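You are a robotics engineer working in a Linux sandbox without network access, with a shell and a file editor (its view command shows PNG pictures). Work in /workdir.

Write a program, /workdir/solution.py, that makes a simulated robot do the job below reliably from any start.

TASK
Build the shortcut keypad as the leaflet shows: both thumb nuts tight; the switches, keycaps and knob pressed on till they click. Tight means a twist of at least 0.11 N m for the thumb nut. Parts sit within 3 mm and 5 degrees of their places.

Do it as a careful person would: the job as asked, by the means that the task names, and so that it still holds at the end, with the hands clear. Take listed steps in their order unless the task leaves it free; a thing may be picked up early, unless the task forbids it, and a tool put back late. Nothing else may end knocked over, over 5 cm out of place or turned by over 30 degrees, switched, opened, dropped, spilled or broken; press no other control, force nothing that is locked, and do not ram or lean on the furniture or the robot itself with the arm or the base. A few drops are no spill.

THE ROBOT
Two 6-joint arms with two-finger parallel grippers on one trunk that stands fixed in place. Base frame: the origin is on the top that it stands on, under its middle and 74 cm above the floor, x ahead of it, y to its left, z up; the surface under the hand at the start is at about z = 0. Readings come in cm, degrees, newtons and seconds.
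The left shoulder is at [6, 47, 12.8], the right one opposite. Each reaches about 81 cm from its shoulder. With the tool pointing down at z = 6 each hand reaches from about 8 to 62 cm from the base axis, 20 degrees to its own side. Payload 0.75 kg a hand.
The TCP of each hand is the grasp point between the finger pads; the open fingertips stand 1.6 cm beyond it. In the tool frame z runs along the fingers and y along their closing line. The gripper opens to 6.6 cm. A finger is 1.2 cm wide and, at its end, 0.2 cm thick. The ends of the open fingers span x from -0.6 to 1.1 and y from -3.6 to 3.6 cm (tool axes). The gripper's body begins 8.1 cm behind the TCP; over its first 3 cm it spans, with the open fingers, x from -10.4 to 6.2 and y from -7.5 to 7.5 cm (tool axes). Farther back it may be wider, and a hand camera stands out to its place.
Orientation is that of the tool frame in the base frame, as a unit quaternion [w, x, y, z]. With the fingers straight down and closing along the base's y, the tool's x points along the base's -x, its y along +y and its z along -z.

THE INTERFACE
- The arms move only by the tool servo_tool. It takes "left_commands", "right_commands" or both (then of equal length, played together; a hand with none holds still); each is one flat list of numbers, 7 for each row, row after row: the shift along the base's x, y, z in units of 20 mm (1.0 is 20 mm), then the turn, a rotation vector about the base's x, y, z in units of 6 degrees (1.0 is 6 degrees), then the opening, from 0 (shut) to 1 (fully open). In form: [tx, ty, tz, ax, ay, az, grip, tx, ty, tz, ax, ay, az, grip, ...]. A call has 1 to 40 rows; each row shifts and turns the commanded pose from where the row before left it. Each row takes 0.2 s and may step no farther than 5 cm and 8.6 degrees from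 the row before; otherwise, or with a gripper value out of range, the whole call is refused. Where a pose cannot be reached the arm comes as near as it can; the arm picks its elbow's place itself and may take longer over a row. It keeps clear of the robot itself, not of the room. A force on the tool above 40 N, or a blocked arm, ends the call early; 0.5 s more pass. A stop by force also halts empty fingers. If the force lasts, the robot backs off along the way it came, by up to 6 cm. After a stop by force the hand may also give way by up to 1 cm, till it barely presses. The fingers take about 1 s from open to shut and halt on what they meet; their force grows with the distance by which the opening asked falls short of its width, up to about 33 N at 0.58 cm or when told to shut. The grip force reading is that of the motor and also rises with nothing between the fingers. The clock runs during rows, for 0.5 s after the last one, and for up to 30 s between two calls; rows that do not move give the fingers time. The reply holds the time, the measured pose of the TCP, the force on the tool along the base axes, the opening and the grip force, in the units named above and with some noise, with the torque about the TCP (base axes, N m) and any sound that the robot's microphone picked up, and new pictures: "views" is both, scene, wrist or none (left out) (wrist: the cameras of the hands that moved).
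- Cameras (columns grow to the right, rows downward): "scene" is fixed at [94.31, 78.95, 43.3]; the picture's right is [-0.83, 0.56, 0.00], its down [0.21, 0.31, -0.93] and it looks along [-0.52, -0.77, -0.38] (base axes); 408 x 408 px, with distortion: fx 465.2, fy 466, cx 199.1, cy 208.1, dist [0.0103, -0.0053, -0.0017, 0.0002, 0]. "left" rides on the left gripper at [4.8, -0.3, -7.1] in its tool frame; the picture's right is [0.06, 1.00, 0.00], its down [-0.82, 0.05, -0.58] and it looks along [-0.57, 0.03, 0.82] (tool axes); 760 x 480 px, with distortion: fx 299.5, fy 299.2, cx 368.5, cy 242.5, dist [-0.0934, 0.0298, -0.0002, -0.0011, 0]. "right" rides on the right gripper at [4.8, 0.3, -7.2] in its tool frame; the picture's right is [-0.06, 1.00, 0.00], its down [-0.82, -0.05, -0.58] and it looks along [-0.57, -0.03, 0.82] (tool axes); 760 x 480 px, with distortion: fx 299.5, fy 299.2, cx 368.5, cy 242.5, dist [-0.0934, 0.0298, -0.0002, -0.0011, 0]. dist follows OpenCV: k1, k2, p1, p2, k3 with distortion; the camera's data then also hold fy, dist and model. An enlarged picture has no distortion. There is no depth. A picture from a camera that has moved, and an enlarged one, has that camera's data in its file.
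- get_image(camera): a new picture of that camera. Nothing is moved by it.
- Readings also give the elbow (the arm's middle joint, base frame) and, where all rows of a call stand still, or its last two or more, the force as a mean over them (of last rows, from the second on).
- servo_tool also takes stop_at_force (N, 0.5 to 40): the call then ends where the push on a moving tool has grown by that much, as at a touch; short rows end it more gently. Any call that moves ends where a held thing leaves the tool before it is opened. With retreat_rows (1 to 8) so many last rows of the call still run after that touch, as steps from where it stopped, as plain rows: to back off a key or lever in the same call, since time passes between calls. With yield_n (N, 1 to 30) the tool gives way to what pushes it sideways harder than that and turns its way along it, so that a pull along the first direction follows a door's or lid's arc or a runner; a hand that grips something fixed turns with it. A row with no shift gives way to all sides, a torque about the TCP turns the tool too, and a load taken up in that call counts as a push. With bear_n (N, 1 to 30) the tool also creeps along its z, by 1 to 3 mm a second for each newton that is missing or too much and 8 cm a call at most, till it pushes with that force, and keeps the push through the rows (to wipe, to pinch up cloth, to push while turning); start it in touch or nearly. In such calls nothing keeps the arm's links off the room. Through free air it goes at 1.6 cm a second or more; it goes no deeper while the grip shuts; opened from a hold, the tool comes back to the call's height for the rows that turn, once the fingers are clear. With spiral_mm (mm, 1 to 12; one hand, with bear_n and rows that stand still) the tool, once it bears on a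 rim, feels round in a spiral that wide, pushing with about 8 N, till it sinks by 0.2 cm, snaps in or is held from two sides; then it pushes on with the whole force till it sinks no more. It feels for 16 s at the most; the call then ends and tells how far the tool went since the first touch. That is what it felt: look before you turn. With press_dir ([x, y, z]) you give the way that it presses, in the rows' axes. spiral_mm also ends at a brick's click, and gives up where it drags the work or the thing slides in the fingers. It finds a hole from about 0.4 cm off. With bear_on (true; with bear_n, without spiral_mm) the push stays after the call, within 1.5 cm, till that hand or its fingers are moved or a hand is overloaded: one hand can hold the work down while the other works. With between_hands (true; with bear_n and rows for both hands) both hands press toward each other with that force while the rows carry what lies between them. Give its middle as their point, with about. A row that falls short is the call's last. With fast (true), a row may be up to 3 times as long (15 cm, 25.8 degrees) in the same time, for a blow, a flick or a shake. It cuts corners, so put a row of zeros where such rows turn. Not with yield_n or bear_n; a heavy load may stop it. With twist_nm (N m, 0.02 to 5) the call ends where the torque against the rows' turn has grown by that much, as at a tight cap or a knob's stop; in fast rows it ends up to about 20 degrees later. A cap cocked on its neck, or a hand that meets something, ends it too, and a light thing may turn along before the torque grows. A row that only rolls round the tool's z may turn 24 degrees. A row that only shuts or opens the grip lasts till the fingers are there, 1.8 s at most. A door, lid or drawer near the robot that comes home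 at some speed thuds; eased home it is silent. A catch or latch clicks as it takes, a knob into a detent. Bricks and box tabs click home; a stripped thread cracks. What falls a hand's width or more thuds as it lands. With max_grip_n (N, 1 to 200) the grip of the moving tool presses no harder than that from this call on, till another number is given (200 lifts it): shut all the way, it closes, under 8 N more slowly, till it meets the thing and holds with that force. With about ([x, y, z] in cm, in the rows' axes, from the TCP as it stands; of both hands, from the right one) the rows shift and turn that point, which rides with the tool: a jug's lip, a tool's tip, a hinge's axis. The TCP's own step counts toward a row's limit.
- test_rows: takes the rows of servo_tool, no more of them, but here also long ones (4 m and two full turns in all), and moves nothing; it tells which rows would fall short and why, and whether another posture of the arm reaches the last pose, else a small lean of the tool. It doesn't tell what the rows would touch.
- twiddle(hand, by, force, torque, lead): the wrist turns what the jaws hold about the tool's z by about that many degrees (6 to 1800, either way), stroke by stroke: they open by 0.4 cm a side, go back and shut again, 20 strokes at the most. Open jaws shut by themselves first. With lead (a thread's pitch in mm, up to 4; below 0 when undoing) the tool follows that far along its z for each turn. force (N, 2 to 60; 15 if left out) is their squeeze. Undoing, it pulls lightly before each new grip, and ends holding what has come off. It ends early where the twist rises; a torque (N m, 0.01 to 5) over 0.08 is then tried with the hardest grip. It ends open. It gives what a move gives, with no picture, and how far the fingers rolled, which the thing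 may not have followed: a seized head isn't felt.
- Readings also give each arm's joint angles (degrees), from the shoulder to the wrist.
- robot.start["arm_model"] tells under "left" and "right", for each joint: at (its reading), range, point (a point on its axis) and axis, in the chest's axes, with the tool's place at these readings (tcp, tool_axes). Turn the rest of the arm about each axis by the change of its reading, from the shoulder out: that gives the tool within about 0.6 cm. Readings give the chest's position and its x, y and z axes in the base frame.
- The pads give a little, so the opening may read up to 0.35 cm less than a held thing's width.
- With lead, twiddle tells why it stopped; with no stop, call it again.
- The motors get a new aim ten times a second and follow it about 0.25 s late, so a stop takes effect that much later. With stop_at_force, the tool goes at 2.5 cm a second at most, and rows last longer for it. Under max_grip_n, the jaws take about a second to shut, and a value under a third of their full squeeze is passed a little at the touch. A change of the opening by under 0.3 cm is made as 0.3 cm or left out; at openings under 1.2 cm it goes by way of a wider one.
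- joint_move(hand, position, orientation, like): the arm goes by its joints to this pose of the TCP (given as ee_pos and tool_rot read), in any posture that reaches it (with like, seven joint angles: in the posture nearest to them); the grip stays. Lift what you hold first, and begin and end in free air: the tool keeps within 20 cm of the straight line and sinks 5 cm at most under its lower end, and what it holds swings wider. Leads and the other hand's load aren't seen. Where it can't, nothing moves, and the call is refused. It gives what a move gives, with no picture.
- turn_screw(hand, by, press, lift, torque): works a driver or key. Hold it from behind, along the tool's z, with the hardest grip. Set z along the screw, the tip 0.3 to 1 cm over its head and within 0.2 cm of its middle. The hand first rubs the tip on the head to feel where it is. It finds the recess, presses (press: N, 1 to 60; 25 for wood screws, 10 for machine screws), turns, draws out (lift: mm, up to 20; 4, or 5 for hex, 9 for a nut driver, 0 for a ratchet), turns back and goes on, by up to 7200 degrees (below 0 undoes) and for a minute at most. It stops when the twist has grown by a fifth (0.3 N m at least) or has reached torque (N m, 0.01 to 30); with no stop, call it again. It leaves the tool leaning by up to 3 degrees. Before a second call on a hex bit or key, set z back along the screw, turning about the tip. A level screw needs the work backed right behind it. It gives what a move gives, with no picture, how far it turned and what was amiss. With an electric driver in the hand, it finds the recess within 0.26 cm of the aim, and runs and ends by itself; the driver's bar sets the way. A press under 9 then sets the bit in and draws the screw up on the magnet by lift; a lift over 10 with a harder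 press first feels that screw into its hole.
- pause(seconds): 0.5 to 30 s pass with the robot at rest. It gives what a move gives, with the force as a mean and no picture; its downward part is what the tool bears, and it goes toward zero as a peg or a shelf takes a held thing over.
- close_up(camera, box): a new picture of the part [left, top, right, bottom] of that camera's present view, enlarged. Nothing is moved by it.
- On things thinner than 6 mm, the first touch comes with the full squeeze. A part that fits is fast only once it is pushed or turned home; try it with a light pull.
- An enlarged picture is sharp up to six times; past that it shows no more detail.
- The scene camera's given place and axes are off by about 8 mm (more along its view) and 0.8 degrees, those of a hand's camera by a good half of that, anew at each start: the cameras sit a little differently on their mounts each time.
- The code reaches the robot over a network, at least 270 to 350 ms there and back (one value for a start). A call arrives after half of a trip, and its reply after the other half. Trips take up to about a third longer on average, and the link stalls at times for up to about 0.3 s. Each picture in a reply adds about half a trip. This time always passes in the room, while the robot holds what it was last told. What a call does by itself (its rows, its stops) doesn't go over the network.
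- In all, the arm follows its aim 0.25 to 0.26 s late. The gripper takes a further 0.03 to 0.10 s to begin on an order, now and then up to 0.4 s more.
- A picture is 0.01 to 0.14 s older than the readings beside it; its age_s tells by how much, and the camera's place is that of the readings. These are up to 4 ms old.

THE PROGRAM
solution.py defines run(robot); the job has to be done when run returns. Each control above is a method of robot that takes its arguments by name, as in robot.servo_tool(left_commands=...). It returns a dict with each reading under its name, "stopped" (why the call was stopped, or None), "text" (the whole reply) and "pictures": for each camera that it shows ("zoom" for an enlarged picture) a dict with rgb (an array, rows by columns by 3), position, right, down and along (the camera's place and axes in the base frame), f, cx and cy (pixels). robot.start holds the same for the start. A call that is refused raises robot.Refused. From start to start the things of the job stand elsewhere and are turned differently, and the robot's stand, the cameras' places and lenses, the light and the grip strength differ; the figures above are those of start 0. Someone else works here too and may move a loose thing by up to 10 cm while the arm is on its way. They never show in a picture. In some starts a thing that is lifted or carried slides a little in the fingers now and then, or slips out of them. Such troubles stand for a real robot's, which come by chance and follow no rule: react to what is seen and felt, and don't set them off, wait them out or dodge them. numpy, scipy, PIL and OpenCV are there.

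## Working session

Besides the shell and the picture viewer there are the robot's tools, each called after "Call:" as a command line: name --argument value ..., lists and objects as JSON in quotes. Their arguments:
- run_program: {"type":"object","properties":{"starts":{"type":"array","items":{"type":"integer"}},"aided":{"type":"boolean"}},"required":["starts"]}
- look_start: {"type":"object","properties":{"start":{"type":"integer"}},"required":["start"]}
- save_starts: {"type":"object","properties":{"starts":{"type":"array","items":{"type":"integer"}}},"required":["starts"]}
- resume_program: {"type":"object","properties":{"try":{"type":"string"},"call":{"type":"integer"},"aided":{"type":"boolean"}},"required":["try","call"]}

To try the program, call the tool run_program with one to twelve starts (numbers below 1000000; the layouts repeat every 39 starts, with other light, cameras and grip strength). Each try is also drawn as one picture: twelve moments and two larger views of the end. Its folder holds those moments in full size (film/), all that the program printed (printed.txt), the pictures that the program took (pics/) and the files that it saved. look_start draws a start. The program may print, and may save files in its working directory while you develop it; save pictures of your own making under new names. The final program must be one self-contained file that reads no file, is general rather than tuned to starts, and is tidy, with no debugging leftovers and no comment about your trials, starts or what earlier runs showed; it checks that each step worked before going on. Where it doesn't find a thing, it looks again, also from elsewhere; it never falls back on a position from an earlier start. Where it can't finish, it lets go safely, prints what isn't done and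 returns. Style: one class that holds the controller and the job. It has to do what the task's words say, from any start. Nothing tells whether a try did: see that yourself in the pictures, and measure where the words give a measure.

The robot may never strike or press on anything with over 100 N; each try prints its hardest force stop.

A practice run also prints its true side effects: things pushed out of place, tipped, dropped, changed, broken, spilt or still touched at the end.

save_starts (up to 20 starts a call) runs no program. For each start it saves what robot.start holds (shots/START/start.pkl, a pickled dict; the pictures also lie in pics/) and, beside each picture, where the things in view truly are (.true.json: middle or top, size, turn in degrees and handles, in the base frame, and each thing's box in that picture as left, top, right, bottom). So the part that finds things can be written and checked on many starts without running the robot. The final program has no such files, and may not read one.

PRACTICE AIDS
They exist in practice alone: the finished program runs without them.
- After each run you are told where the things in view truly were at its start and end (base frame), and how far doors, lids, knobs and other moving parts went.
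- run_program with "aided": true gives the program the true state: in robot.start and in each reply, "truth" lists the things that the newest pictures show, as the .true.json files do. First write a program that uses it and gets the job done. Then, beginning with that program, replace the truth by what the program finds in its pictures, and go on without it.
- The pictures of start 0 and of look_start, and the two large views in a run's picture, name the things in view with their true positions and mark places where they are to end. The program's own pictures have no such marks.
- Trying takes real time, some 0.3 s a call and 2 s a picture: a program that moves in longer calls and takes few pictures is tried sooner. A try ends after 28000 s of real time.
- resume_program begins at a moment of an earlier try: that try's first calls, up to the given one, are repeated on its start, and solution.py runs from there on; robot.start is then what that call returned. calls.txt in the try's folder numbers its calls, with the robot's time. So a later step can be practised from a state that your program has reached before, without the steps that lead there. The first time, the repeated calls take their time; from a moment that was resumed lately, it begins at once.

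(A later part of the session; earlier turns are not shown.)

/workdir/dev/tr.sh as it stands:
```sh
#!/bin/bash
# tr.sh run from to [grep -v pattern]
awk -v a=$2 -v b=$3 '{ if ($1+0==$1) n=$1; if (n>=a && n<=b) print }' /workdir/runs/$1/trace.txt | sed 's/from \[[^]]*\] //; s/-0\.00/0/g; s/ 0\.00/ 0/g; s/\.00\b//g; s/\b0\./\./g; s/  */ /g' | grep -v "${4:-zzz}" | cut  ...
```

```bash
cd /workdir; for s in 58 92 56 47; do echo == $s; cat runs/038_start$s/printed.txt | head -40; done; cat src/old/x_drop.py; cat src/x_log.py
```

```text
== 58
DROP nut 143 [43.14 9.78 7.70]
Setback with the thumb nut: the thumb nut slipped out of the fingers.
Setback with the thumb nut: the thumb nut is not where it seemed to be.
Setback with the thumb nut: the thumb nut is not where it seemed to be.
Setback with the thumb nut: the thumb nut is not where it seemed to be.
Setback with the thumb nut: the thumb nut is not where it seemed to be.
Setback with the thumb nut: the thumb nut is not where it seemed to be.
Setback with the thumb nut: the thumb nut is not where it seemed to be.
Setback with the thumb nut: the thumb nut is not where it seemed to be.
Setback with the thumb nut: no loose thumb nut is to be seen.
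Setback with the thumb nut: the thumb nut is not where it seemed to be.
Setback with the thumb nut: the thumb nut is not where it seemed to be.
Setback with the thumb nut: the thumb nut is not where it seemed to be.
Setback with the thumb nut: the thumb nut is not where it seemed to be.
Setback with the thumb nut: the thumb nut is not where it seemed to be.
Stopped, as the thumb nut could not be mounted. Not mounted: thumb nut, key switch, key switch, key switch, key switch, red keycap, yellow keycap, green keycap, blue keycap, knob.
mounted 4 cpu 122
== 92
DROP yellow 597 [34.65 25.55 7.80]
Setback with the yellow keycap: the yellow keycap slipped out of the fingers.
Setback with the yellow keycap: the yellow keycap is not where it seemed to be.
Setback with the yellow keycap: no loose yellow keycap is to be seen.
Setback with the yellow keycap: the yellow keycap is not where it seemed to be.
Setback with the yellow keycap: the yellow keycap is not where it seemed to be.
Setback with the yellow keycap: no loose yellow keycap is to be seen.
Setback with the yellow keycap: the yellow keycap is not where it seemed to be.
Setback with the yellow keycap: no loose yellow keycap is to be seen.
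Setback with the yellow keycap: the yellow keycap is not where it seemed to be.
Setback with the yellow keycap: no loose yellow keycap is to be seen.
Setback with the yellow keycap: the yellow keycap is not where it seemed to be.
Setback with the yellow keycap: the yellow keycap is not where it seemed to be.
Stopped, as the yellow keycap could not be mounted. Not mounted: yellow keycap, green keycap, blue keycap, knob.
mounted 10 cpu 286
== 56
Setback with the thumb nut: the thumb nut does not go onto its seat.
Setback with the thumb nut: the case is not where it was expected.
Setback with the thumb nut: the thumb nut is not where it seemed to be.
Setback with the thumb nut: the thumb nut is not where it seemed to be.
Setback with the thumb nut: the thumb nut is not where it seemed to be.
Setback with the knob: the knob does not go onto its seat.
Setback with the knob: the knob does not go onto its seat.
The keypad is built.
mounted 14 cpu 131
== 47
Setback with the key switch: the key switch is not where it was expected.
DROP switch 502 [38.51 5.57 7.95]
Setback with the key switch: the key switch slipped out of the fingers.
Setback with the key switch: the fingers missed the key switch.
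Setback with the key switch: the fingers missed the key switch.
Setback with the key switch: the fingers do not get down beside the key switch.
Setback with the key switch: the key switch is not where it seemed to be.
Setback with the key switch: the key switch is not where it seemed to be.
Setback with the key switch: the key switch is not where it was expected.
Setback with the key switch: the key switch is not where it was expected.
Setback with the key switch: the fingers do not get down beside the key switch.
Setback with the key switch: the key switch is not where it seemed to be.
DROP knob 968 [38.99 11.44 7.91]
Setback with the knob: the knob slipped out of the fingers.
Setback with the knob: the knob does not go onto its seat.
The keypad is built.
mounted 14 cpu 262
_bring = KeypadBuilder.bring_over
DROPPED = set(); RNG = []
def bring2(b, arm, seat):
    if not RNG: RNG.append(np.random.default_rng(int(abs(b.leaflet[0, 3]) * 1e4)))
    rng, name, n = RNG[0], arm.load.name, len(b.mounted)
    if n not in DROPPED:
        DROPPED.add(n)
        if rng.random() < dict(nut=.12, switch=.1, knob=.35).get(name, .3):
            a, z = b.tool(arm), b.over(arm, seat, CARRY_HEIGHT)
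            f = rng.uniform(.1, 1); p = stepped(a, between(a, z) * f)
            p = pinching(np.r_[p[:2, 3], 6.5], yaw_of(p @ pose(rotation=DOWN)), rng.uniform(15, 35))
            if b.spare(arm, p) > 1:
                b.travel(arm, p, CARRY_HEIGHT)
                print('DROP', name, len(LOG), fmt(p[:3, 3]))
                b.set_opening(arm, PARTS[name].width + .8)
    _bring(b, arm, seat)
KeypadBuilder.bring_over = bring2

# ================= tracing wrapper
TRUE = dict(case='keypad case', weight='brass weight', board='keypad board', plate='switch plate', nut='thumb nut', switch='key switch',
            knob='volume knob', leaflet='leaflet', tray='tray', **{c: c + ' keycap' for c in KEYS})
def name_of(shape):
    return next((n if isinstance(n, str) else '%s@%d' % n for n, s in SHAPES.items() if s is shape), 'jaws')
def fmt(a): return '[' + ' '.join('%.2f' % x for x in np.ravel(a)) + ']'
DEPTH = [0]; KNOWN = {}; FITS = []; CUR = {}
def flush_view():
    if CUR.get('view') is not None:
        v, n = CUR['view'], CUR['n']
        cv2.imwrite(f'v{n:04d}.jpg', draw(v, *FITS), [1, 85])
        d = {k: x for k, x in vars(v).items() if k not in ('rgb', 'hsv', 'maps', 'arm')}
        d.update(arm=CUR['arm'], pic=n, fits=[(f.name, f.pose, f.guess) for f in FITS])
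        pickle.dump(d, open(f'v{n:04d}.pkl', 'wb'))
    FITS.clear(); CUR.clear()
TRACE = open('trace.txt', 'w'); say = print
def print(*a, **k):
    say(*a, file=TRACE, flush=True)
    if not str(a[0]).startswith(('==', '   !')): say(*a)
def out(b, *a): say('%4d %6.1f' % (len(LOG), b.reply['t']), ' ' * DEPTH[0], *a, file=TRACE, flush=True)
def brief(x):
    if isinstance(x, Record): return getattr(x, 'name', 'view')
    if isinstance(x, np.ndarray): return fmt(xyzt(x)) if x.shape == (4, 4) else fmt(x) if x.size < 7 else str(x.shape)
    if isinstance(x, (list, tuple)): return '(' + ','.join(brief(y) for y in x) + ')' if len(x) < 4 and not any(isinstance(y, (list, tuple)) for y in x) else '..'
    return '%.2f' % x if isinstance(x, float) else str(x)
def traced(name, result=False):
    f = getattr(KeypadBuilder, name)
    def g(b, *a, **k):
        if not result: out(b, name, *map(brief, a))
        DEPTH[0] += 1
        try: r = f(b, *a, **k)
        finally: DEPTH[0] -= 1
        if result: out(b, name, *map(brief, a), '->', brief(r))
        return r
    setattr(KeypadBuilder, name, g)
for _n in 'survey square_up find_part pick bring_case shift_case lay_in press_on screw_on start_nut set_down recover lower_on press_with_tips snug_up release tumble'.split(): traced(_n)
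for _n in 'find_large find_leaflet spot_part choose_grasp is_seated stroke_for is_centred study'.split(): traced(_n, True)
def truth_near(b, name, place):
    if not b.robot.truth: return ''
    name = name.split('@')[0] if isinstance(name, str) else name[0]
    KNOWN.update(things(b.robot.truth))
    c = [t for n, ts in KNOWN.items() if n.endswith(TRUE.get(name, '?')) for t in ts]
    if not c: return ''
    p = carry(place, (-21, 9.65, 0)) if name == 'leaflet' else place[:3, 3]
    t = min(c, key=lambda t: norm(np.subtract(t['centre'][:2], p[:2])))
    return f"true {t['centre']} {t['yaw']} {t['tilt']} d {fmt(p[:2] - t['centre'][:2])}"
def hook():
    K = KeypadBuilder; look, locate, level, move, settle, roll, refit, mount, clasp = K.look, K.locate, K.level, K.move, K.settle, K.roll, K.refit_load, K.mount, K.clasp
    fit0 = fit
    def fit1(view, group, guess, *a, **k):
        f = fit0(view, group, guess, *a, **k); f.name = '+'.join(name_of(s) for s, _ in group[:3]); f.guess = guess
        if view is CUR.get('view') and not (len(a) == 5 and a[3] == (8, 5, 3, 2.5, 2)): FITS.append(f)
        return f
    globals()['fit'] = fit1
    def look1(b, arm, *a, **k):
        flush_view(); v = look(b, arm, *a, **k); CUR.update(view=v, n=len(LOG), arm=copy.deepcopy(arm)); return v
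    def locate1(b, view, group, guess, *a, **k):
        f = locate(view, group, guess, *a, **k)
        if FITS and view is CUR.get('view'): FITS[-1] = f
        if f.share < .3 and f.name != 'case' and len(FITS) > 2: return f
        if '@' in f.name and f.share < .65: return f
        out(b, '. fit', f.name, fmt(xyzt(f.place)), 'from', fmt(xyzt(guess)[[0, 1, 2, 5]]), 'share %.2f n %d' % (f.share, f.count), truth_near(b, name_of(group[0][0]), f.place)); return f
    def level1(b, view, *a, **k):
        f = level(b, view, *a, **k)
        if f.levelled: out(b, '.   level', fmt(xyzt(f.place)), 'twist', fmt(np.degrees(view.arm.twist)), 'lift %.2f' % view.arm.lift)
        return f
    def refit1(b, view, slack):
        r = refit(b, view, slack); f = FITS[-1]; l = view.arm.load
        out(b, '. held', l.name, r, 'share %.2f n %d' % (f.share, f.count), 'moved', fmt(six(inv(f.guess) @ f.pose)), 'at', fmt(xyzt(b.tool(view.arm) @ l.at)), truth_near(b, l.name, b.tool(view.arm) @ l.at)); return r
    ERR = []
    def move1(b, arm, *goals, **k):
        move(b, arm, *goals, **k); e = dsix(goals[-1], b.tool(arm))
        if ERR: ERR.append(e)
        else: out(b, '> mv', arm.name[0], fmt(xyzt(goals[-1])), 'err', fmt(e), 'F', b.reply[arm.name + '_contact_force'], 'sp %.1f' % b.spare(arm, goals[-1]),
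                  *(['load z %.2f' % (b.tool(arm) @ arm.load.at)[2, 3]] if arm.load else []))
    def settle1(b, arm, goal, *a, **k):
        ERR[:] = [dsix(goal, b.tool(arm))]
        try: ok = settle(b, arm, goal, *a, **k)
        finally: es = ERR[:]; ERR.clear()
        out(b, '> st', arm.name[0], fmt(xyzt(goal)), ok, ' '.join('(%.1f %.1f %.1f %.1f)' % tuple(e[[0, 1, 2, 5]] * [10, 10, 10, 1]) for e in es[1:]), 'F', b.reply[arm.name + '_contact_force'], 'sp %.1f' % b.spare(arm, goal)); return ok
    def roll1(b, arm, angle, *a, **k):
        r = roll(b, arm, angle, *a, **k)
        out(b, '> roll', '%.0f %.1f' % (angle, r), fmt(xyzt(b.tool(arm))), 'twist %.3f' % b.twist(arm), 'F', b.reply[arm.name + '_contact_force'], 'op', b.opening(arm), b.started); return r
    def clasp1(b, arm, name, place):
        try: clasp(b, arm, name, place)
        finally: out(b, 'clasp', name, b.opening(arm), 'F', b.reply[arm.name + '_contact_force'])
    def mount1(b, *step):
        if len(b.mounted) >= STOP_AFTER: raise SystemExit
        save_state(b, 'before %s %d' % (step[0], len(b.mounted))); mount(b, *step)
    K.look, K.locate, K.level, K.move, K.settle, K.roll, K.refit_load, K.mount, K.clasp = look1, locate1, level1, move1, settle1, roll1, refit1, mount1, clasp1
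hook()
TRAYS = {}
STOP_AFTER = 99; RESUME = None
def experiment(robot):
    if robot.truth: KNOWN.update(things(robot.truth))
    b = load_state(robot, RESUME) if RESUME else KeypadBuilder(robot)
    if RESUME: b.survey = lambda: None; done = list(b.mounted); m = b.mount; b.mount = lambda *s: None if s in done else m(*s)
    try: b.build()
    except SystemExit: pass
    finally: flush_view()
    save_state(b, 'end'); print('mounted', len(b.mounted), 'cpu %.0f' % time.process_time())
```

```bash
cd /workdir; cat src/c_vision.py; cat src/dev_hooks.py
```

```text
# ---------------------------------------------------------------- pictures

HUES = dict(purple=(268, 30, 0.37), green=(140, 35, 0.37), red=(0, 17, 0.5), yellow=(47, 14, 0.7), blue=(200, 25, 0.4),
            orange=(26, 12, 0.75), brass=(40, 22, 0.75))


def view_of(picture):
    rgb = cv2.GaussianBlur(picture['rgb'].astype(np.float32) / 255, (0, 0), 0.7)
    lens = np.array([[picture['f'], 0, picture['cx']], [0, picture.get('fy', picture['f']), picture['cy']], [0, 0, 1]])
    axes = Rotation.from_matrix(np.transpose([picture['right'], picture['down'], picture['along']])).as_matrix()
    return Record(rgb=rgb, hsv=cv2.cvtColor(rgb, cv2.COLOR_RGB2HSV), lens=lens, size=np.array(rgb.shape[1::-1]), maps={}, blockers=[],
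                  dist=np.array(picture.get('dist', np.zeros(5)), float), pose=pose(picture['position'], axes))


def likeness(paint, hsv):
    """Grows by about one from the surroundings to a surface of this paint."""
    hue, saturation, value = np.moveaxis(hsv, -1, 0)
    if paint in HUES:
        middle, span, vivid = HUES[paint]
        return (np.clip(2.5 - 1.5 * np.abs(wrap(hue - middle)) / span, 0, 1)
                * np.clip((saturation - 0.22) / (vivid - 0.22), 0, 1) * np.clip(value / 0.06 - 1, 0, 1))
    if paint == 'dark':
        return -1.4 * np.log(value + 0.03)
    if paint == 'grey':
        return np.clip((0.36 - saturation) / 0.15, 0, 1) * np.clip(value / 0.1 - 1, 0, 1)
    return 2 * np.log(value * (1 - saturation) + 0.05)


def paint_map(view, paint):
    if paint not in view.maps:
        view.maps[paint] = likeness(paint, view.hsv).astype(np.float32)
    return view.maps[paint]


def project(view, points):
    """Pixels of points given in the camera's frame."""
    x, y = (points[:, :2] / np.maximum(points[:, 2:], 0.3)).T
    k1, k2, p1, p2, k3 = view.dist
    r = np.minimum(x * x + y * y, 4)
    scale = 1 + r * (k1 + r * (k2 + r * k3))
    bent = np.c_[x * scale + 2 * p1 * x * y + p2 * (r + 2 * x * x), y * scale + p1 * (r + 2 * y * y) + 2 * p2 * x * y]
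    return bent * np.diag(view.lens)[:2] + view.lens[:2, 2]


def rays(view, pixels):
    pixels = np.asarray(pixels, float).reshape(-1, 1, 2)
    plain = cv2.undistortPointsIter(pixels, view.lens, view.dist, None, None, (cv2.TERM_CRITERIA_COUNT, 12, 0))[:, 0]
    return np.c_[plain, np.ones(len(plain))]


def in_frame(view, pixels, border=4):
    return (pixels > border).all(-1) & (pixels < view.size - 1 - border).all(-1)


def lookup(image, pixels):
    pixels = pixels.astype(np.float32)
    return cv2.remap(image, pixels[..., 0], pixels[..., 1], cv2.INTER_LINEAR, borderMode=cv2.BORDER_REPLICATE)


def first_hits(directions, bodies):
    """Depth, body number and paint of the first solid that each ray from the camera meets."""
    depth, owner = np.full(len(directions), np.inf), np.full(len(directions), -1)
    paint = np.full(len(directions), '', 'U8')
    for index, (shape, place) in enumerate(bodies):
        local, eye = directions @ place[:3, :3], inv(place)[:3, 3]
        for piece in shape:
            if piece.planes is not None:
                slope = piece.planes[:, :3] @ local.T + 1e-12
                reach = -(piece.planes[:, :3] @ eye + piece.planes[:, 3])[:, None] / slope
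                enter, leave = np.where(slope < 0, reach, 0).max(0), np.where(slope > 0, reach, np.inf).min(0)
                surface = leave if piece.hollow else enter
                hit = (enter < leave) & (surface < depth)
                depth[hit], owner[hit], paint[hit] = surface[hit], index, piece.paint
    return depth, owner, paint


def outline(view, bodies, others, spacing=5.0):
    """Points along the visible edges of some bodies, with their pixels and outward normals in the picture."""
    parts = []
    for index, (shape, place) in enumerate(bodies):
        eye = inv(place)[:3, 3]
        for piece in shape:
            start, end, first, second, inner = piece.edges.transpose(1, 0, 2)
            front = [((eye - start) * normal).sum(1) > 0 for normal in (first, second)]
            crease = front[0] & front[1] & piece.creases & ((first * second).sum(1) < 0.95)
            use = (front[0] != front[1]) | crease
            start, end, inner = (carry(place, points[use]) for points in (start, end, inner))
            count = np.clip(norm(project(view, start) - project(view, end), axis=1) / spacing, 1, 80).astype(int)
            k = np.repeat(np.arange(len(start)), count)
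            share = (np.arange(len(k)) - np.repeat(np.cumsum(count) - count, count) + 0.5) / count[k]
            parts.append((start[k] + share[:, None] * (end - start)[k], (end - start)[k], inner[k], crease[use][k],
                          *(np.full(len(k), value) for value in (index, piece.planes is None, piece.paint, piece.rough))))
    columns = [np.concatenate(column) for column in zip(*parts)]
    shown = (columns[0][:, 2] > 1) & in_frame(view, project(view, columns[0]))
    if not shown.any():
        return None
    point, along, inner, crease, owner, marked, paint, rough = (column[shown] for column in columns)
    at = project(view, point)
    tangent = project(view, point + 1e-3 * along) - at
    normal = tangent[:, ::-1] * (1, -1) / (norm(tangent, axis=1, keepdims=True) + 1e-12)
    normal *= np.sign(((at - project(view, point + 1e-3 * (inner - point))) * normal).sum(1))[:, None]
    hits = first_hits(rays(view, np.vstack([at - 2.5 * normal, at, at + 3 * normal])), [*bodies, *others])
    depth, whose, seen = (hit.reshape(3, -1) for hit in hits)
    free = depth > point[:, 2] - 0.05
    keep = free[1] & (whose[0] == owner) & (free[2] | (whose[2] == owner))
    keep &= crease | marked | ((seen[0] == paint) & (seen[2] != paint))
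    if not (keep & ~crease).any():
        return None
    return Record(point=point[keep], at=at[keep], normal=normal[keep], paint=paint[keep], crease=crease[keep],
                  slop=(rough * view.lens[0, 0] / point[:, 2])[keep])


def painted(view, samples, pixels):
    found = np.zeros(pixels.shape[:-1], np.float32)
    for paint in set(samples.paint):
        rows = samples.paint == paint
        found[rows] = lookup(paint_map(view, paint), pixels[rows])
    return found


def best_shift(view, samples, reach):
    """The shift of a whole outline that best puts its paints inside it and other colours outside."""
    grid = np.arange(-20, 21) * reach / 20
    shifts = np.stack(np.meshgrid(grid, grid), -1).reshape(-1, 2)
    at, gap = samples.at[:, None] + shifts, (2 + reach / 12) * samples.normal[:, None]
    score = np.clip(painted(view, samples, at - gap) - painted(view, samples, at + gap), -1, 1)[~samples.crease].mean(0)
    score = cv2.GaussianBlur(score.reshape(41, 41), (0, 0), 1).ravel()
    return shifts[np.argmax(score - 0.04 * (shifts ** 2).sum(1) / reach ** 2)]


def edge_offsets(view, samples, reach):
    """For each outline point: how far along its normal the picture shows a fitting edge, and how clearly."""
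    steps = np.arange(-reach - 2.5, reach + 2.51, 0.5)
    at = samples.at[:, None] + steps[:, None] * samples.normal[:, None]
    aside = 1.5 * samples.normal[:, None, ::-1] * (1, -1)
    rgb = sum(lookup(view.rgb, at + k * aside) for k in (-1, 0, 1)) / 3
    like = painted(view, samples, at)
    slope = norm(rgb[:, 6:-2] - rgb[:, 2:-6], axis=2)
    middle = slope[:, 1:-1]
    drop = np.where(samples.crease[:, None], 0.5 * (reach < 5), np.minimum(like[:, :-10] - like[:, 10:], 1))
    peaks = (middle >= slope[:, :-2]) & (middle > slope[:, 2:])
    score = np.sqrt(middle) * drop * peaks * (1 - 0.5 * (steps[5:-5] / reach) ** 2)
    best, rows = score.argmax(1), np.arange(len(score))
    before, peak, after = (slope[rows, best + k] for k in range(3))
    offset = steps[5 + best] + 0.25 * np.clip((before - after) / (before - 2 * peak + after - 1e-9), -1, 1)
    return offset, np.clip(score[rows, best] / 0.2, 0, 1) * (score[rows, best] > 0.04)


def fit(view, group, guess, spread, others=(), search=0, reaches=(12, 8, 5, 3, 2.5, 2), prior=None):
    """Lays a rigid group of (shape, place) onto the picture's edges; all poses are in the camera's frame.

    spread tells how far the prior may be off, in cm and degrees along the group's axes. The result's share is the
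    part of the outline that the picture confirms.
    """
    prior = guess if prior is None else prior
    stiffness = np.diag(1 / np.r_[spread[:3], np.radians(spread[3:])] ** 2)
    place = guess
    for reach in (0,) * bool(search) + tuple(reaches):
        samples = outline(view, [(shape, place @ at) for shape, at in group], others)
        if samples is None:
            return Record(pose=guess, share=0.0, count=0, samples=None)
        if reach:
            offset, trust = edge_offsets(view, samples, reach + round(np.median(samples.slop)))
        else:
            offset, trust = samples.normal @ best_shift(view, samples, search), np.ones(len(samples.at))
        goal, local = samples.at + offset[:, None] * samples.normal, carry(inv(place), samples.point)
        scale, softening = (max(reach / 3, 0.6) + samples.slop, 2 if reach < 5 else 1) if reach else (4, 0)

        def miss(frame):
            return ((project(view, carry(frame, local)) - goal) * samples.normal).sum(1)

        for _ in range(4):
            errors = miss(place)
            slopes = np.transpose([(miss(stepped(place, change)) - errors) / 1e-4 for change in np.eye(6) * 1e-4])
            weight = trust / (1 + (errors / scale) ** 2) ** softening / (2 * scale) ** 2
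            curvature = slopes.T * weight @ slopes + stiffness
            pull = slopes.T @ (weight * errors) + stiffness @ between(prior, place)
            place = stepped(place, -np.linalg.solve(curvature, pull))
    samples.good = (trust > 0) & (np.abs(miss(place)) < 1.2 + samples.slop)
    return Record(pose=place, share=samples.good[~samples.crease].mean(), count=int(samples.good.sum()), samples=samples,
                  doubt=np.sqrt(np.diag(inv(curvature))))


def clear_of_fingers(view):
    """A picture that is 1 wherever the camera sees past its own fingers."""
    if 'clear' not in view.maps:
        clear = np.ones(view.size[::-1], np.float32)
        for shape, place in view.blockers:
            for piece in shape:
                points = carry(place, np.linspace(piece.points[:, None], piece.points, 8).reshape(-1, 3))
                pixels = project(view, points[(norm(points[:, :2], axis=1) < 2 * points[:, 2])])
                if len(pixels):
                    cv2.fillConvexPoly(clear, cv2.convexHull(pixels.astype(np.int32)), 0)
        view.maps['clear'] = clear
    return view.maps['clear']


def scan(view, group, middle, radius, yaws, step):
    """Slides a group's outline over a level patch of the room. Gives the few places that suit it best."""
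    to_camera, rows = inv(view.pose), []
    grid = np.stack(np.meshgrid(*[np.arange(-7, 8) * step] * 2, [0]), -1).reshape(-1, 3)
    count = np.ceil(radius / step / 15 - 0.5)
    for tile in product(*[np.arange(-count, count + 1) * 15 * step] * 2, [0]):
        for yaw in yaws:
            centre = np.add(middle, tile)
            samples = outline(view, [(shape, to_camera @ flat(*centre, yaw) @ at) for shape, at in group], [], 4)
            if samples is None:
                continue
            use = np.flatnonzero(~samples.crease)
            use = use[::len(use) // 70 + 1]
            probes, normal = Record(paint=samples.paint[use]), samples.normal[use, None]
            points = samples.point[use, None] + grid @ to_camera[:3, :3].T
            at = project(view, points.reshape(-1, 3)).reshape(len(use), -1, 2)
            gap = normal * (1.5 + np.abs(((at - samples.at[use, None]) * normal).sum(2)).max(1) / 18)[:, None, None]
            seen = lookup(clear_of_fingers(view), at + gap) * lookup(clear_of_fingers(view), at - gap) * in_frame(view, at)
            contrast = np.clip(painted(view, probes, at - gap) - painted(view, probes, at + gap), -1, 1)
            score = (contrast * seen).sum(0) / np.maximum(seen.sum(0), max(0.7 * len(use), 20))
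            rows.append(np.c_[score, centre + grid, np.full(len(grid), yaw)])
    rows, spots = np.vstack([np.zeros((0, 5)), *rows]), []
    rows = rows[(rows[:, 0] > 0.12) & (norm(rows[:, 1:4] - middle, axis=1) < radius)]
    while len(rows) and len(spots) < 7:
        best = rows[rows[:, 0].argmax()]
        spots.append(flat(*best[1:]))
        rows = rows[norm(rows[:, 1:3] - best[1:3], axis=1) > 6 * step]
    return spots


# ================= development only
import pickle, time, os, copy, traceback
np.set_printoptions(precision=2, suppress=True, linewidth=220)
LOG = []
STATES = {}
VIEWS = []
def draw(v, *fits, scale=1):
    im = cv2.resize((v.rgb[..., ::-1] * 255).astype(np.uint8), None, fx=scale, fy=scale, interpolation=cv2.INTER_CUBIC)
    for f in fits:
        s = f.samples
        if s is None: continue
        for p, g in zip(s.at, s.good):
            cv2.circle(im, tuple((((p + .5) * scale - .5) * 16).round().astype(int)), 14, (0, 255, 255) if g else (0, 0, 255), -1, cv2.LINE_AA, 4)
    return im
def shot(v, tag, *fits):
    n = len(LOG)
    cv2.imwrite(f'v{n:03d}_{tag}.jpg', draw(v, *fits), [1, 92])
    d = {k: x for k, x in vars(v).items() if k not in ('rgb', 'hsv', 'maps', 'arm')}
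    d.update(rgb=cv2.imencode('.png', (v.rgb * 255).round().astype(np.uint8))[1], arm=copy.deepcopy(v.arm), fits=[(f.pose, getattr(f, 'place', None)) for f in fits])
    pickle.dump(d, open(f'v{n:03d}_{tag}.pkl', 'wb'))
def load_view(path):
    d = pickle.load(open(path, 'rb')); v = Record(**d); v.rgb = cv2.imdecode(d['rgb'], 1).astype(np.float32) / 255
    v.hsv = cv2.cvtColor(v.rgb, cv2.COLOR_RGB2HSV); v.maps = {}
    return v
def six(T):
    return np.r_[T[:3, 3], np.degrees(turn_of(T[:3, :3]))]
def xyzt(T):
    return np.r_[T[:3, 3], -np.degrees(righting(T[:3, 2] * np.sign(T[2, 2])))[:2], yaw_of(T if T[2, 2] > 0 else T @ pose(rotation=DOWN))]
def dsix(A, B):
    return np.r_[B[:3, 3] - A[:3, 3], np.degrees(turn_of(B[:3, :3] @ A[:3, :3].T))]
class Spy:
    def __init__(s, robot): s.r = robot; s.start = robot.start; s.Refused = robot.Refused; s.truth = robot.start.get('truth')
    def __getattr__(s, name):
        def f(**k):
            r = getattr(s.r, name)(**k)
            LOG.append((name, k, {a: b for a, b in r.items() if a != 'pictures'}))
            if r.get('truth') and r.get('pictures'): s.truth = r['truth']
            if name not in ('get_image', 'close_up'):
                extra = {a: b for a, b in r.items() if not a.startswith(('left_', 'right_', 'chest')) and a not in ('t', 'text', 'pictures', 'truth', 'stopped', 'stops so far') and 'mean force' not in a and 'joints allow' not in a}
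                if extra or r['stopped']: print('   !', len(LOG), name, r['t'], r['stopped'], extra)
            return r
        return f
def things(truth):
    T = {}
    for t in (truth['things'] if isinstance(truth, dict) else truth): T.setdefault(t['name'], []).append(t)
    return T
def save_state(b, tag=''):
    print('== state', len(LOG), tag, 't', b.reply['t'])
    pickle.dump((len(LOG), {k: ({a: c for a, c in v.items() if a != 'pictures'} if k == 'reply' else v) for k, v in vars(b).items() if k not in ("robot", "probes", "survey", "mount")}), open(f'state{len(LOG):03d}.pkl', 'wb'))
def load_state(robot, path):
    b = KeypadBuilder.__new__(KeypadBuilder); n, d = pickle.load(open(path, 'rb')); b.stage = None; b.upset, b.vacant, b.mirages = set(), [], []; vars(b).update(d); b.robot = robot
    LOG.extend([None] * n)
    return b
def run(robot):
    try: experiment(Spy(robot))
    except Exception: traceback.print_exc(file=__import__('sys').stdout)
    pickle.dump(LOG, open('log.pkl', 'wb'))
```

```bash
cd /workdir; W=190 dev/tr.sh 038_start58 143 215 '> mv\|level \[' | head -120
```

```text
DROP nut 143 [43.14 9.78 7.70]
Setback with the thumb nut: the thumb nut slipped out of the fingers.
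 144 317.7 recover
 144 317.7 release left 2
 147 323.0 bring_case 1
 147 323.0 screw_on (8.60,.50)
 147 323.0 start_nut (8.60,.50) None
 147 323.0 find_part left nut
 149 326.3 . fit nut [43.46 10.07 .19 .01 0 92.47] share .81 n 21 true [43.2, 9.5, 1.1] 79.0 0 d [.26 .57]
 149 326.3 . fit nut@180 [43.47 10.15 .22 -.01 .01 92.47] share .81 n 21 true [43.2, 9.5, 1.1] 79.0 0 d [.27 .65]
 149 326.3 . fit nut [51.44 17.08 .24 -.01 0 92.47] share .42 n 11 true [57.1, 11.9, 1.1] 92.0 0 d [-5.66 5.18]
 149 326.3 . fit nut [50.81 21.97 .23 -.01 0 92.47] share .35 n 9 true [57.1, 11.9, 1.1] 92.0 0 d [-6.29 10.07]
 149 326.3 . fit nut [51 26.88 .26 -.02 0 92.47] share .35 n 9 true [57.1, 11.9, 1.1] 92.0 0 d [-6.10 14.98]
 149 326.3 . fit nut [51.63 11.77 .20 .01 0 92.47] share .62 n 10 true [57.1, 11.9, 1.1] 92.0 0 d [-5.47 -.13]
 149 326.3 . fit nut@90 [51.54 11.67 .18 .04 0 92.93] share .94 n 16 true [57.1, 11.9, 1.1] 92.0 0 d [-5.56 -.23]
 149 326.3 . fit nut@90 [51.54 11.67 .18 .04 0 -87.07] share .94 n 16 true [57.1, 11.9, 1.1] 92.0 0 d [-5.56 -.23]
 149 326.3 spot_part view nut [43.19 8.43 .20] 22 -> [43.46 10.01 .45 0 0 92.47]
 149 326.3 choose_grasp left nut [43.46 10.01 .45 0 0 92.47] () -> ([43.46 10.01 .45 0 0 -177.53],[.33 0 2.02 0 0 0])
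 152 339.0 . fit tray [51.69 19.44 0 .60 -.09 92.78] share .93 n 53 true [51.6, 18.7, .6] 92.0 0 d [.09 .74]
 152 339.0 . fit nut [43.65 10.16 .51 0 -.03 92.78] share .58 n 15 true [43.2, 9.5, 1.1] 79.0 0 d [.45 .66]
 152 339.0 . fit nut [42.18 10.03 .44 .01 0 92.78] share .35 n 9 true [43.2, 9.5, 1.1] 79.0 0 d [-1.02 .53]
 152 339.0 spot_part view nut [43.52 10.38 .45] 2.50 -> None
 153 339.0 . fit nut [43.49 10.16 .57 .80 .18 -177.22] share .65 n 101 true [43.2, 9.5, 1.1] 79.0 0 d [.29 .66]
Setback with the thumb nut: the thumb nut is not where it seemed to be.
 153 339.0 recover
 154 343.3 bring_case 1
 154 343.3 screw_on (8.60,.50)
 154 343.3 start_nut (8.60,.50) None
 154 343.3 find_part left nut
 157 354.6 . fit tray [51.66 18.89 .06 -.67 .01 92.51] share 1 n 169 true [51.6, 18.7, .6] 92.0 0 d [.06 .19]
 157 354.6 . fit nut [57.17 12.31 .44 .01 -.02 92.51] share 1 n 26 true [57.1, 11.9, 1.1] 92.0 0 d [.07 .41]
 157 354.6 . fit nut@180 [57.25 12.26 .49 .02 .01 92.51] share 1 n 26 true [57.1, 11.9, 1.1] 92.0 0 d [.15 .36]
 157 354.6 . fit nut [51 16.89 .45 -.02 0 92.51] share .50 n 13 true [57.1, 11.9, 1.1] 92.0 0 d [-6.10 4.99]
 157 354.6 . fit nut [51.19 20.98 .42 .01 .02 92.51] share .50 n 13 true [57.1, 11.9, 1.1] 92.0 0 d [-5.91 9.08]
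 157 354.6 . fit nut@90 [51.20 21.35 .46 -.02 .01 93.19] share .75 n 21 true [57.1, 11.9, 1.1] 92.0 0 d [-5.90 9.45]
 157 354.6 . fit nut@90 [51.20 21.35 .46 -.02 .01 -86.81] share .75 n 21 true [57.1, 11.9, 1.1] 92.0 0 d [-5.90 9.45]
 157 354.6 . fit nut [43.43 9.91 .48 .01 0 92.51] share .69 n 18 true [43.2, 9.5, 1.1] 79.0 0 d [.23 .41]
 157 354.6 . fit nut@180 [43.31 9.82 .51 .01 0 92.51] share .69 n 18 true [43.2, 9.5, 1.1] 79.0 0 d [.11 .32]
 157 354.6 . fit nut [51.48 12.05 .43 -.02 .01 92.51] share .31 n 8 true [57.1, 11.9, 1.1] 92.0 0 d [-5.62 .15]
 157 354.6 . fit nut@90 [51.63 11.72 .46 .09 .02 90.61] share .71 n 20 true [57.1, 11.9, 1.1] 92.0 0 d [-5.47 -.18]
 157 354.6 . fit nut@90 [51.63 11.72 .46 .09 .02 -89.39] share .71 n 20 true [57.1, 11.9, 1.1] 92.0 0 d [-5.47 -.18]
 157 354.6 . fit nut [51.01 26.22 .45 -.01 .02 92.51] share .46 n 12 true [57.1, 11.9, 1.1] 92.0 0 d [-6.09 14.32]
 157 354.6 . fit nut@90 [51.02 26.21 .45 .03 .03 93.06] share .68 n 19 true [57.1, 11.9, 1.1] 92.0 0 d [-6.08 14.31]
 157 354.6 . fit nut@90 [51.02 26.21 .45 .03 .03 -86.94] share .68 n 19 true [57.1, 11.9, 1.1] 92.0 0 d [-6.08 14.31]
 157 354.6 . fit nut [40.51 33.22 .41 0 -.01 92.51] share .31 n 8 true [43.2, 9.5, 1.1] 79.0 0 d [-2.69 23.72]
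 157 354.6 spot_part view nut [51.66 19.08 .45] 22 -> [57.17 12.31 .45 0 0 92.51]
 157 354.6 choose_grasp left nut [57.17 12.31 .45 0 0 92.51] () -> ([57.17 12.31 .45 0 0 122.51],[.98 0 1.90 0 25 0])
 159 359.8 . fit tray [51.65 19.14 -.13 -.25 -.08 92.49] share .92 n 89 true [51.6, 18.7, .6] 92.0 0 d [.05 .44]
 159 359.8 . fit nut [57.17 12.37 .43 0 0 92.49] share 1 n 24 true [57.1, 11.9, 1.1] 92.0 0 d [.07 .47]
 159 359.8 . fit nut@180 [57.17 12.37 .52 0 0 92.49] share 1 n 24 true [57.1, 11.9, 1.1] 92.0 0 d [.07 .47]
 159 359.8 spot_part view nut [57.15 12.40 .45] 2.50 -> [57.17 12.37 .45 0 0 92.49]
 160 359.8 . fit nut [57.15 12.37 .40 0 -.06 92.49] share 1 n 144 true [57.1, 11.9, 1.1] 92.0 0 d [.05 .47]
 160 359.8 . fit nut@180 [57.15 12.37 .64 -.01 .01 92.49] share 1 n 144 true [57.1, 11.9, 1.1] 92.0 0 d [.05 .47]
 160 359.8 study left nut [57.17 12.31 .45 0 0 92.51] [0 0 0] -> (nut,[57.15 12.37 .40 0 0 92.49])
 160 359.8 choose_grasp left nut [57.15 12.37 .40 0 0 92.49] ([37.33 3.04 3 0 0 85.48],[37.33 3.04 6 0 0 85.48]) -> ([57.15 12.37 .40 0 0 122.49],[.98 0 1.90 0 25 0])
 160 359.8 pick left nut [57.15 12.37 .40 0 0 122.49] [.98 0 1.90 0 25 0]
 162 364.0 . fit tray [51.64 19.15 0 0 0 92.64] share .93 n 69 true [51.6, 18.7, .6] 92.0 0 d [.04 .45]
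 162 364.0 . fit nut [57.19 12.36 .39 0 0 122.64] share 1 n 24 true [57.1, 11.9, 1.1] 92.0 0 d [.09 .46]
 163 364.0 . fit nut [57.17 12.36 .39 0 -.03 122.64] share 1 n 144 true [57.1, 11.9, 1.1] 92.0 0 d [.07 .46]
 165 367.2 . fit nut [57.15 12.36 .39 0 0 122.64] share 1 n 24 true [57.1, 11.9, 1.1] 92.0 0 d [.05 .46]
 166 367.2 . fit nut [57.14 12.36 .40 0 -.02 122.64] share 1 n 162 true [57.1, 11.9, 1.1] 92.0 0 d [.04 .46]
 170 376.4 > st l [56.62 13.18 2.30 -21.05 -13.48 122.64] True (.3 2.0 -.9 .2) (.1 2.1 -1.0 .1) (.1 1.4 .1 .1) F [1.5, -1.0, -.9] sp 4.4
 171 377.9 clasp nut 2.24 F [-.7, .5, .2]
 173 380.3 . held nut True share 1 n 107 moved [-.11 0 0 0 -.04 0] at [57.35 12.27 4.94 -.39 -.29 122.58] true [57.3, 11.8, 5.7] 104.0 0 d [.05 .47]
 175 385.0 . held nut True share .98 n 105 moved [-.01 0 0 0 0 0] at [37.40 3.07 6.42 -.33 -.38 85.47] true [37.3, 2.4, 7.2] 67.0 0 d [.10 .67]
 176 385.0 . fit case+plate [37.02 -4.43 -.14 .25 .18 87.18] share 1 n 134 true [36.8, -5.1, 1.6] 87.0 0 d [.22 .67]
 178 388.2 . held nut True share 1 n 107 moved [0 0 0 0 0 0] at [36.99 4.07 4.55 -.15 -.27 87.23] true [36.9, 3.4, 5.2] 69.0 0 d [.09 .67]
 179 388.2 . fit case+plate [37.03 -4.44 .01 .02 -.02 87.24] share 1 n 113 true [36.8, -5.1, 1.6] 87.0 0 d [.23 .66]
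 179 388.2 lower_on left [8.60 .50 0 0 0 0]
 181 393.4 > st l [36.99 5.31 5.55 -24.69 .98 87.40] True (.7 .5 .6 .2) (-.4 .1 .3 .1) F [1.0, -1.7, -.6] sp 4.2
 183 395.6 . held nut True share 1 n 107 moved [0 0 0 0 0 0] at [36.86 4.23 2.95 -.10 .02 87.34] true [36.8, 3.5, 3.6] 68.0 0 d [.06 .73]
 184 395.6 . fit case+plate [37.01 -4.44 .04 .09 -.02 87.24] share 1 n 105 true [36.9, -5.1, 1.6] 87.0 0 d [.11 .66]
 184 395.6 is_centred left [8.60 .50 0 0 0 0] -> True
 185 397.8 release left 4
 188 401.6 . fit case+plate [37.02 -4.53 -.03 -.06 0 87.16] share 1 n 130 true [36.9, -5.1, 1.6] 87.0 0 d [.12 .57]
 189 401.6 . fit nut [36.87 4.17 2.88 -.16 -.17 87.16] share 1 n 146 true [36.8, 3.5, 3.6] 68.0 0 d [.07 .67]
 189 401.6 is_seated left nut [8.60 .50 0 0 0 0] 2.93 -> True
 189 401.6 stroke_for left (8.60,.50) -> (95.82,250)
 191 405.8 . fit case+plate+nut [37.26 -4.32 .11 .11 -.69 87.46] share .98 n 116 true [36.9, -5.1, 1.6] 87.0 0 d [.36 .78]
 192 407.6 stroke_for left (8.60,.50) -> (96.02,250)
 193 407.6 . fit case+plate+nut [37.16 -4.34 0 -.01 -.03 87.46] share .98 n 116 true [36.9, -5.1, 1.6] 87.0 0 d [.26 .76]
 195 412.4 > st l [37.03 4.35 4.50 0 0 96.02] True (.8 .2 -1.5 .0) (.5 -.2 -1.2 .0) F [5.1, -7.8, .2] sp 3.7
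 196 413.8 clasp nut 2.24 F [.9, -1.3, -.5]
 198 419.2 > roll 250 249.1 [37.13 4.24 4.30 .37 .06 -153.22] twist .047 F [1.1, -1.4, 5.4] op 2.24 {(8.6, .5): .0}
 199 421.0 stroke_for left (8.60,.50) -> (96.01,250)
 201 426.1 > roll -250 -249.1 [37.04 4.15 4.64 .34 .34 95.47] twist -.010 F [-1.6, .4, -2.6] op 3.64 {(8.6, .5): np.float64(249.1)}
 202 426.1 . fit case+plate+nut [37.19 -4.44 -.03 -.05 -.02 87.03] share .94 n 113 true [36.9, -5.2, 1.6] 87.0 0 d [.29 .76]
 203 428.7 > st l [37.12 4.26 4.50 0 0 96.01] True (-.9 .1 -.8 -.1) F [-5.4, 7.8, -2.3] sp 3.8
 204 430.1 clasp nut 2.38 F [-6.2, 7.7, .1]
 206 435.4 > roll 250 249.1 [37.03 4.21 4.40 .92 .45 -153.22] twist .019 F [.9, -1.9, 6.6] op 2.38 {(8.6, .5): np.float64(249.1)}
 207 437.2 stroke_for left (8.60,.50) -> (96.03,250)
 209 442.2 > roll -250 -249.1 [37 4.16 4.63 .79 .46 95.39] twist -.013 F [-1.2, 1.0, -2.0] op 3.58 {(8.6, .5): np.float64(498.2)}
 210 442.2 . fit case+plate+nut [37.13 -4.42 .02 .02 -.01 86.97] share .93 n 113 true [36.9, -5.2, 1.6] 87.0 0 d [.23 .78]
 214 450.9 > st l [37.07 4.27 4.50 0 0 96.03] True (-.6 .4 -4.0 -.1) (.3 .7 -3.9 -.1) (-.1 .1 -2.9 .1) (-1.2 .1 -1.9 -.2) F [-.9, 2.4, -2.4] sp 3.7
 215 452.6 clasp nut 2.24 F [2.6, -3.2, -.6]
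```

```bash
cd /workdir; grep -n "Setback\|spot_part\|study" runs/038_start58/trace.txt | sed 's/  */ /g' | cut -c1-170 | tail -60; ls runs/038_start58/v0{149,152,153,157}*
```

```text
836: 349 729.1 spot_part view nut [51.63 19.28 0.45] 22 -> None
846: 351 734.2 spot_part view nut [51.75 19.11 0.45] 22 -> None
865: 353 739.5 spot_part view nut [37.27 -4.46 0.20] 22 -> None
886: 353 739.5 spot_part view nut [37.27 -4.46 2.30] 15 -> None
909: 355 744.7 spot_part view nut [37.27 -4.46 0.20] 22 -> None
934: 355 744.7 spot_part view nut [37.27 -4.46 2.30] 15 -> [37.37 -2.94 2.30 -0.00 -0.00 92.67]
940: 357 754.1 spot_part view nut [37.37 -2.94 2.30] 2.50 -> None
942:Setback with the thumb nut: the thumb nut is not where it seemed to be.
962: 361 762.5 spot_part view nut [51.68 19.07 0.45] 22 -> None
976: 363 767.0 spot_part view nut [51.70 19.11 0.45] 22 -> None
987: 365 773.8 spot_part view nut [51.61 19.26 0.45] 22 -> None
998: 367 779.1 spot_part view nut [51.73 19.11 0.45] 22 -> None
1020: 369 784.4 spot_part view nut [37.27 -4.46 0.20] 22 -> None
1041: 369 784.4 spot_part view nut [37.27 -4.46 2.30] 15 -> None
1064: 371 789.5 spot_part view nut [37.27 -4.46 0.20] 22 -> None
1089: 371 789.5 spot_part view nut [37.27 -4.46 2.30] 15 -> [37.10 -7.08 2.30 -0.00 -0.00 92.67]
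1095: 373 799.0 spot_part view nut [37.10 -7.08 2.30] 2.50 -> None
1097:Setback with the thumb nut: the thumb nut is not where it seemed to be.
1116: 377 808.0 spot_part view nut [51.66 19.08 0.45] 22 -> None
1128: 379 812.5 spot_part view nut [51.69 19.12 0.45] 22 -> None
1139: 381 819.0 spot_part view nut [51.62 19.28 0.45] 22 -> None
1147: 383 824.3 spot_part view nut [51.72 19.12 0.45] 22 -> None
1159: 385 829.6 spot_part view nut [37.27 -4.46 0.20] 22 -> None
1180: 385 829.6 spot_part view nut [37.27 -4.46 2.30] 15 -> None
1206: 387 834.7 spot_part view nut [37.27 -4.46 0.20] 22 -> None
1231: 387 834.7 spot_part view nut [37.27 -4.46 2.30] 15 -> None
1232:Setback with the thumb nut: no loose thumb nut is to be seen.
1253: 390 846.1 spot_part view nut [51.69 19.07 0.45] 22 -> [43.42 9.91 0.45 -0.00 -0.00 92.42]
1260: 393 858.5 spot_part view nut [43.44 10.15 0.45] 2.50 -> None
1262:Setback with the thumb nut: the thumb nut is not where it seemed to be.
1282: 398 874.3 spot_part view nut [51.70 19.05 0.45] 22 -> None
1300: 400 878.7 spot_part view nut [51.68 19.12 0.45] 22 -> [39.39 5.85 0.00 -0.00 -0.00 92.65]
1306: 402 884.8 spot_part view nut [39.39 5.85 0.00] 2.50 -> None
1308:Setback with the thumb nut: the thumb nut is not where it seemed to be.
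1327: 406 893.9 spot_part view nut [51.69 19.00 0.45] 22 -> None
1345: 408 898.3 spot_part view nut [51.69 19.11 0.45] 22 -> None
1360: 410 904.6 spot_part view nut [51.64 19.21 0.45] 22 -> None
1370: 412 909.3 spot_part view nut [51.73 19.14 0.45] 22 -> None
1383: 414 914.5 spot_part view nut [37.27 -4.46 0.20] 22 -> None
1407: 414 914.5 spot_part view nut [37.27 -4.46 2.30] 15 -> None
1435: 416 919.7 spot_part view nut [37.27 -4.46 0.20] 22 -> None
1461: 416 919.7 spot_part view nut [37.27 -4.46 2.30] 15 -> [37.18 -5.08 2.30 -0.00 -0.00 92.70]
1467: 418 929.1 spot_part view nut [37.18 -5.08 2.30] 2.50 -> None
1469:Setback with the thumb nut: the thumb nut is not where it seemed to be.
1488: 422 938.0 spot_part view nut [51.69 19.07 0.45] 22 -> None
1500: 424 942.4 spot_part view nut [51.68 19.09 0.45] 22 -> None
1511: 426 948.8 spot_part view nut [51.63 19.27 0.45] 22 -> None
1521: 428 954.0 spot_part view nut [51.71 19.10 0.45] 22 -> None
1535: 430 959.3 spot_part view nut [37.27 -4.46 0.20] 22 -> None
1552: 430 959.3 spot_part view nut [37.27 -4.46 2.30] 15 -> None
1579: 432 964.4 spot_part view nut [37.27 -4.46 0.20] 22 -> None
1602: 432 964.4 spot_part view nut [37.27 -4.46 2.30] 15 -> [37.36 -2.93 2.30 -0.00 -0.00 92.66]
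1608: 434 973.8 spot_part view nut [37.36 -2.93 2.30] 2.50 -> None
1610:Setback with the thumb nut: the thumb nut is not where it seemed to be.
1630: 438 982.2 spot_part view nut [51.70 19.05 0.45] 22 -> None
1644: 440 986.6 spot_part view nut [51.67 19.12 0.45] 22 -> None
1658: 442 993.1 spot_part view nut [51.64 19.30 0.45] 22 -> None
1669: 444 998.2 spot_part view nut [51.71 19.12 0.45] 22 -> [51.22 12.28 0.45 -0.00 -0.00 92.65]
1675: 446 1005.4 spot_part view nut [51.28 12.34 0.45] 2.50 -> None
1677:Setback with the thumb nut: the thumb nut is not where it seemed to be.
runs/038_start58/v0149.jpg
runs/038_start58/v0149.pkl
runs/038_start58/v0152.jpg
runs/038_start58/v0152.pkl
runs/038_start58/v0153.jpg
runs/038_start58/v0153.pkl
runs/038_start58/v0157.jpg
runs/038_start58/v0157.pkl
```

```bash
cd /workdir/dev; cat grid.py; python3 grid.py 2 1 ../runs/038_start58/v0{149,152,153,157}.jpg
```

```text
import sys,cv2,numpy as np,glob
# usage: grid.py cols scale files...
cols=int(sys.argv[1]); sc=float(sys.argv[2]); fs=sys.argv[3:]
ims=[cv2.imread(f) for f in fs]
ims=[cv2.resize(i,None,fx=sc,fy=sc,interpolation=cv2.INTER_AREA if sc<1 else cv2.INTER_CUBIC) for i in ims]
H=max(i.shape[0] for i in ims);W=max(i.shape[1] for i in ims)
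M=np.zeros((H*((len(ims)+cols-1)//cols),W*cols,3),np.uint8)
for k,i in enumerate(ims):
    cv2.putText(i,fs[k].split('/')[-1][:-4],(4,14),0,0.5,(255,255,0),1)
    M[k//cols*H:k//cols*H+i.shape[0],k%cols*W:k%cols*W+i.shape[1]]=i
cv2.imwrite('/workdir/dev/m.png',M)
```

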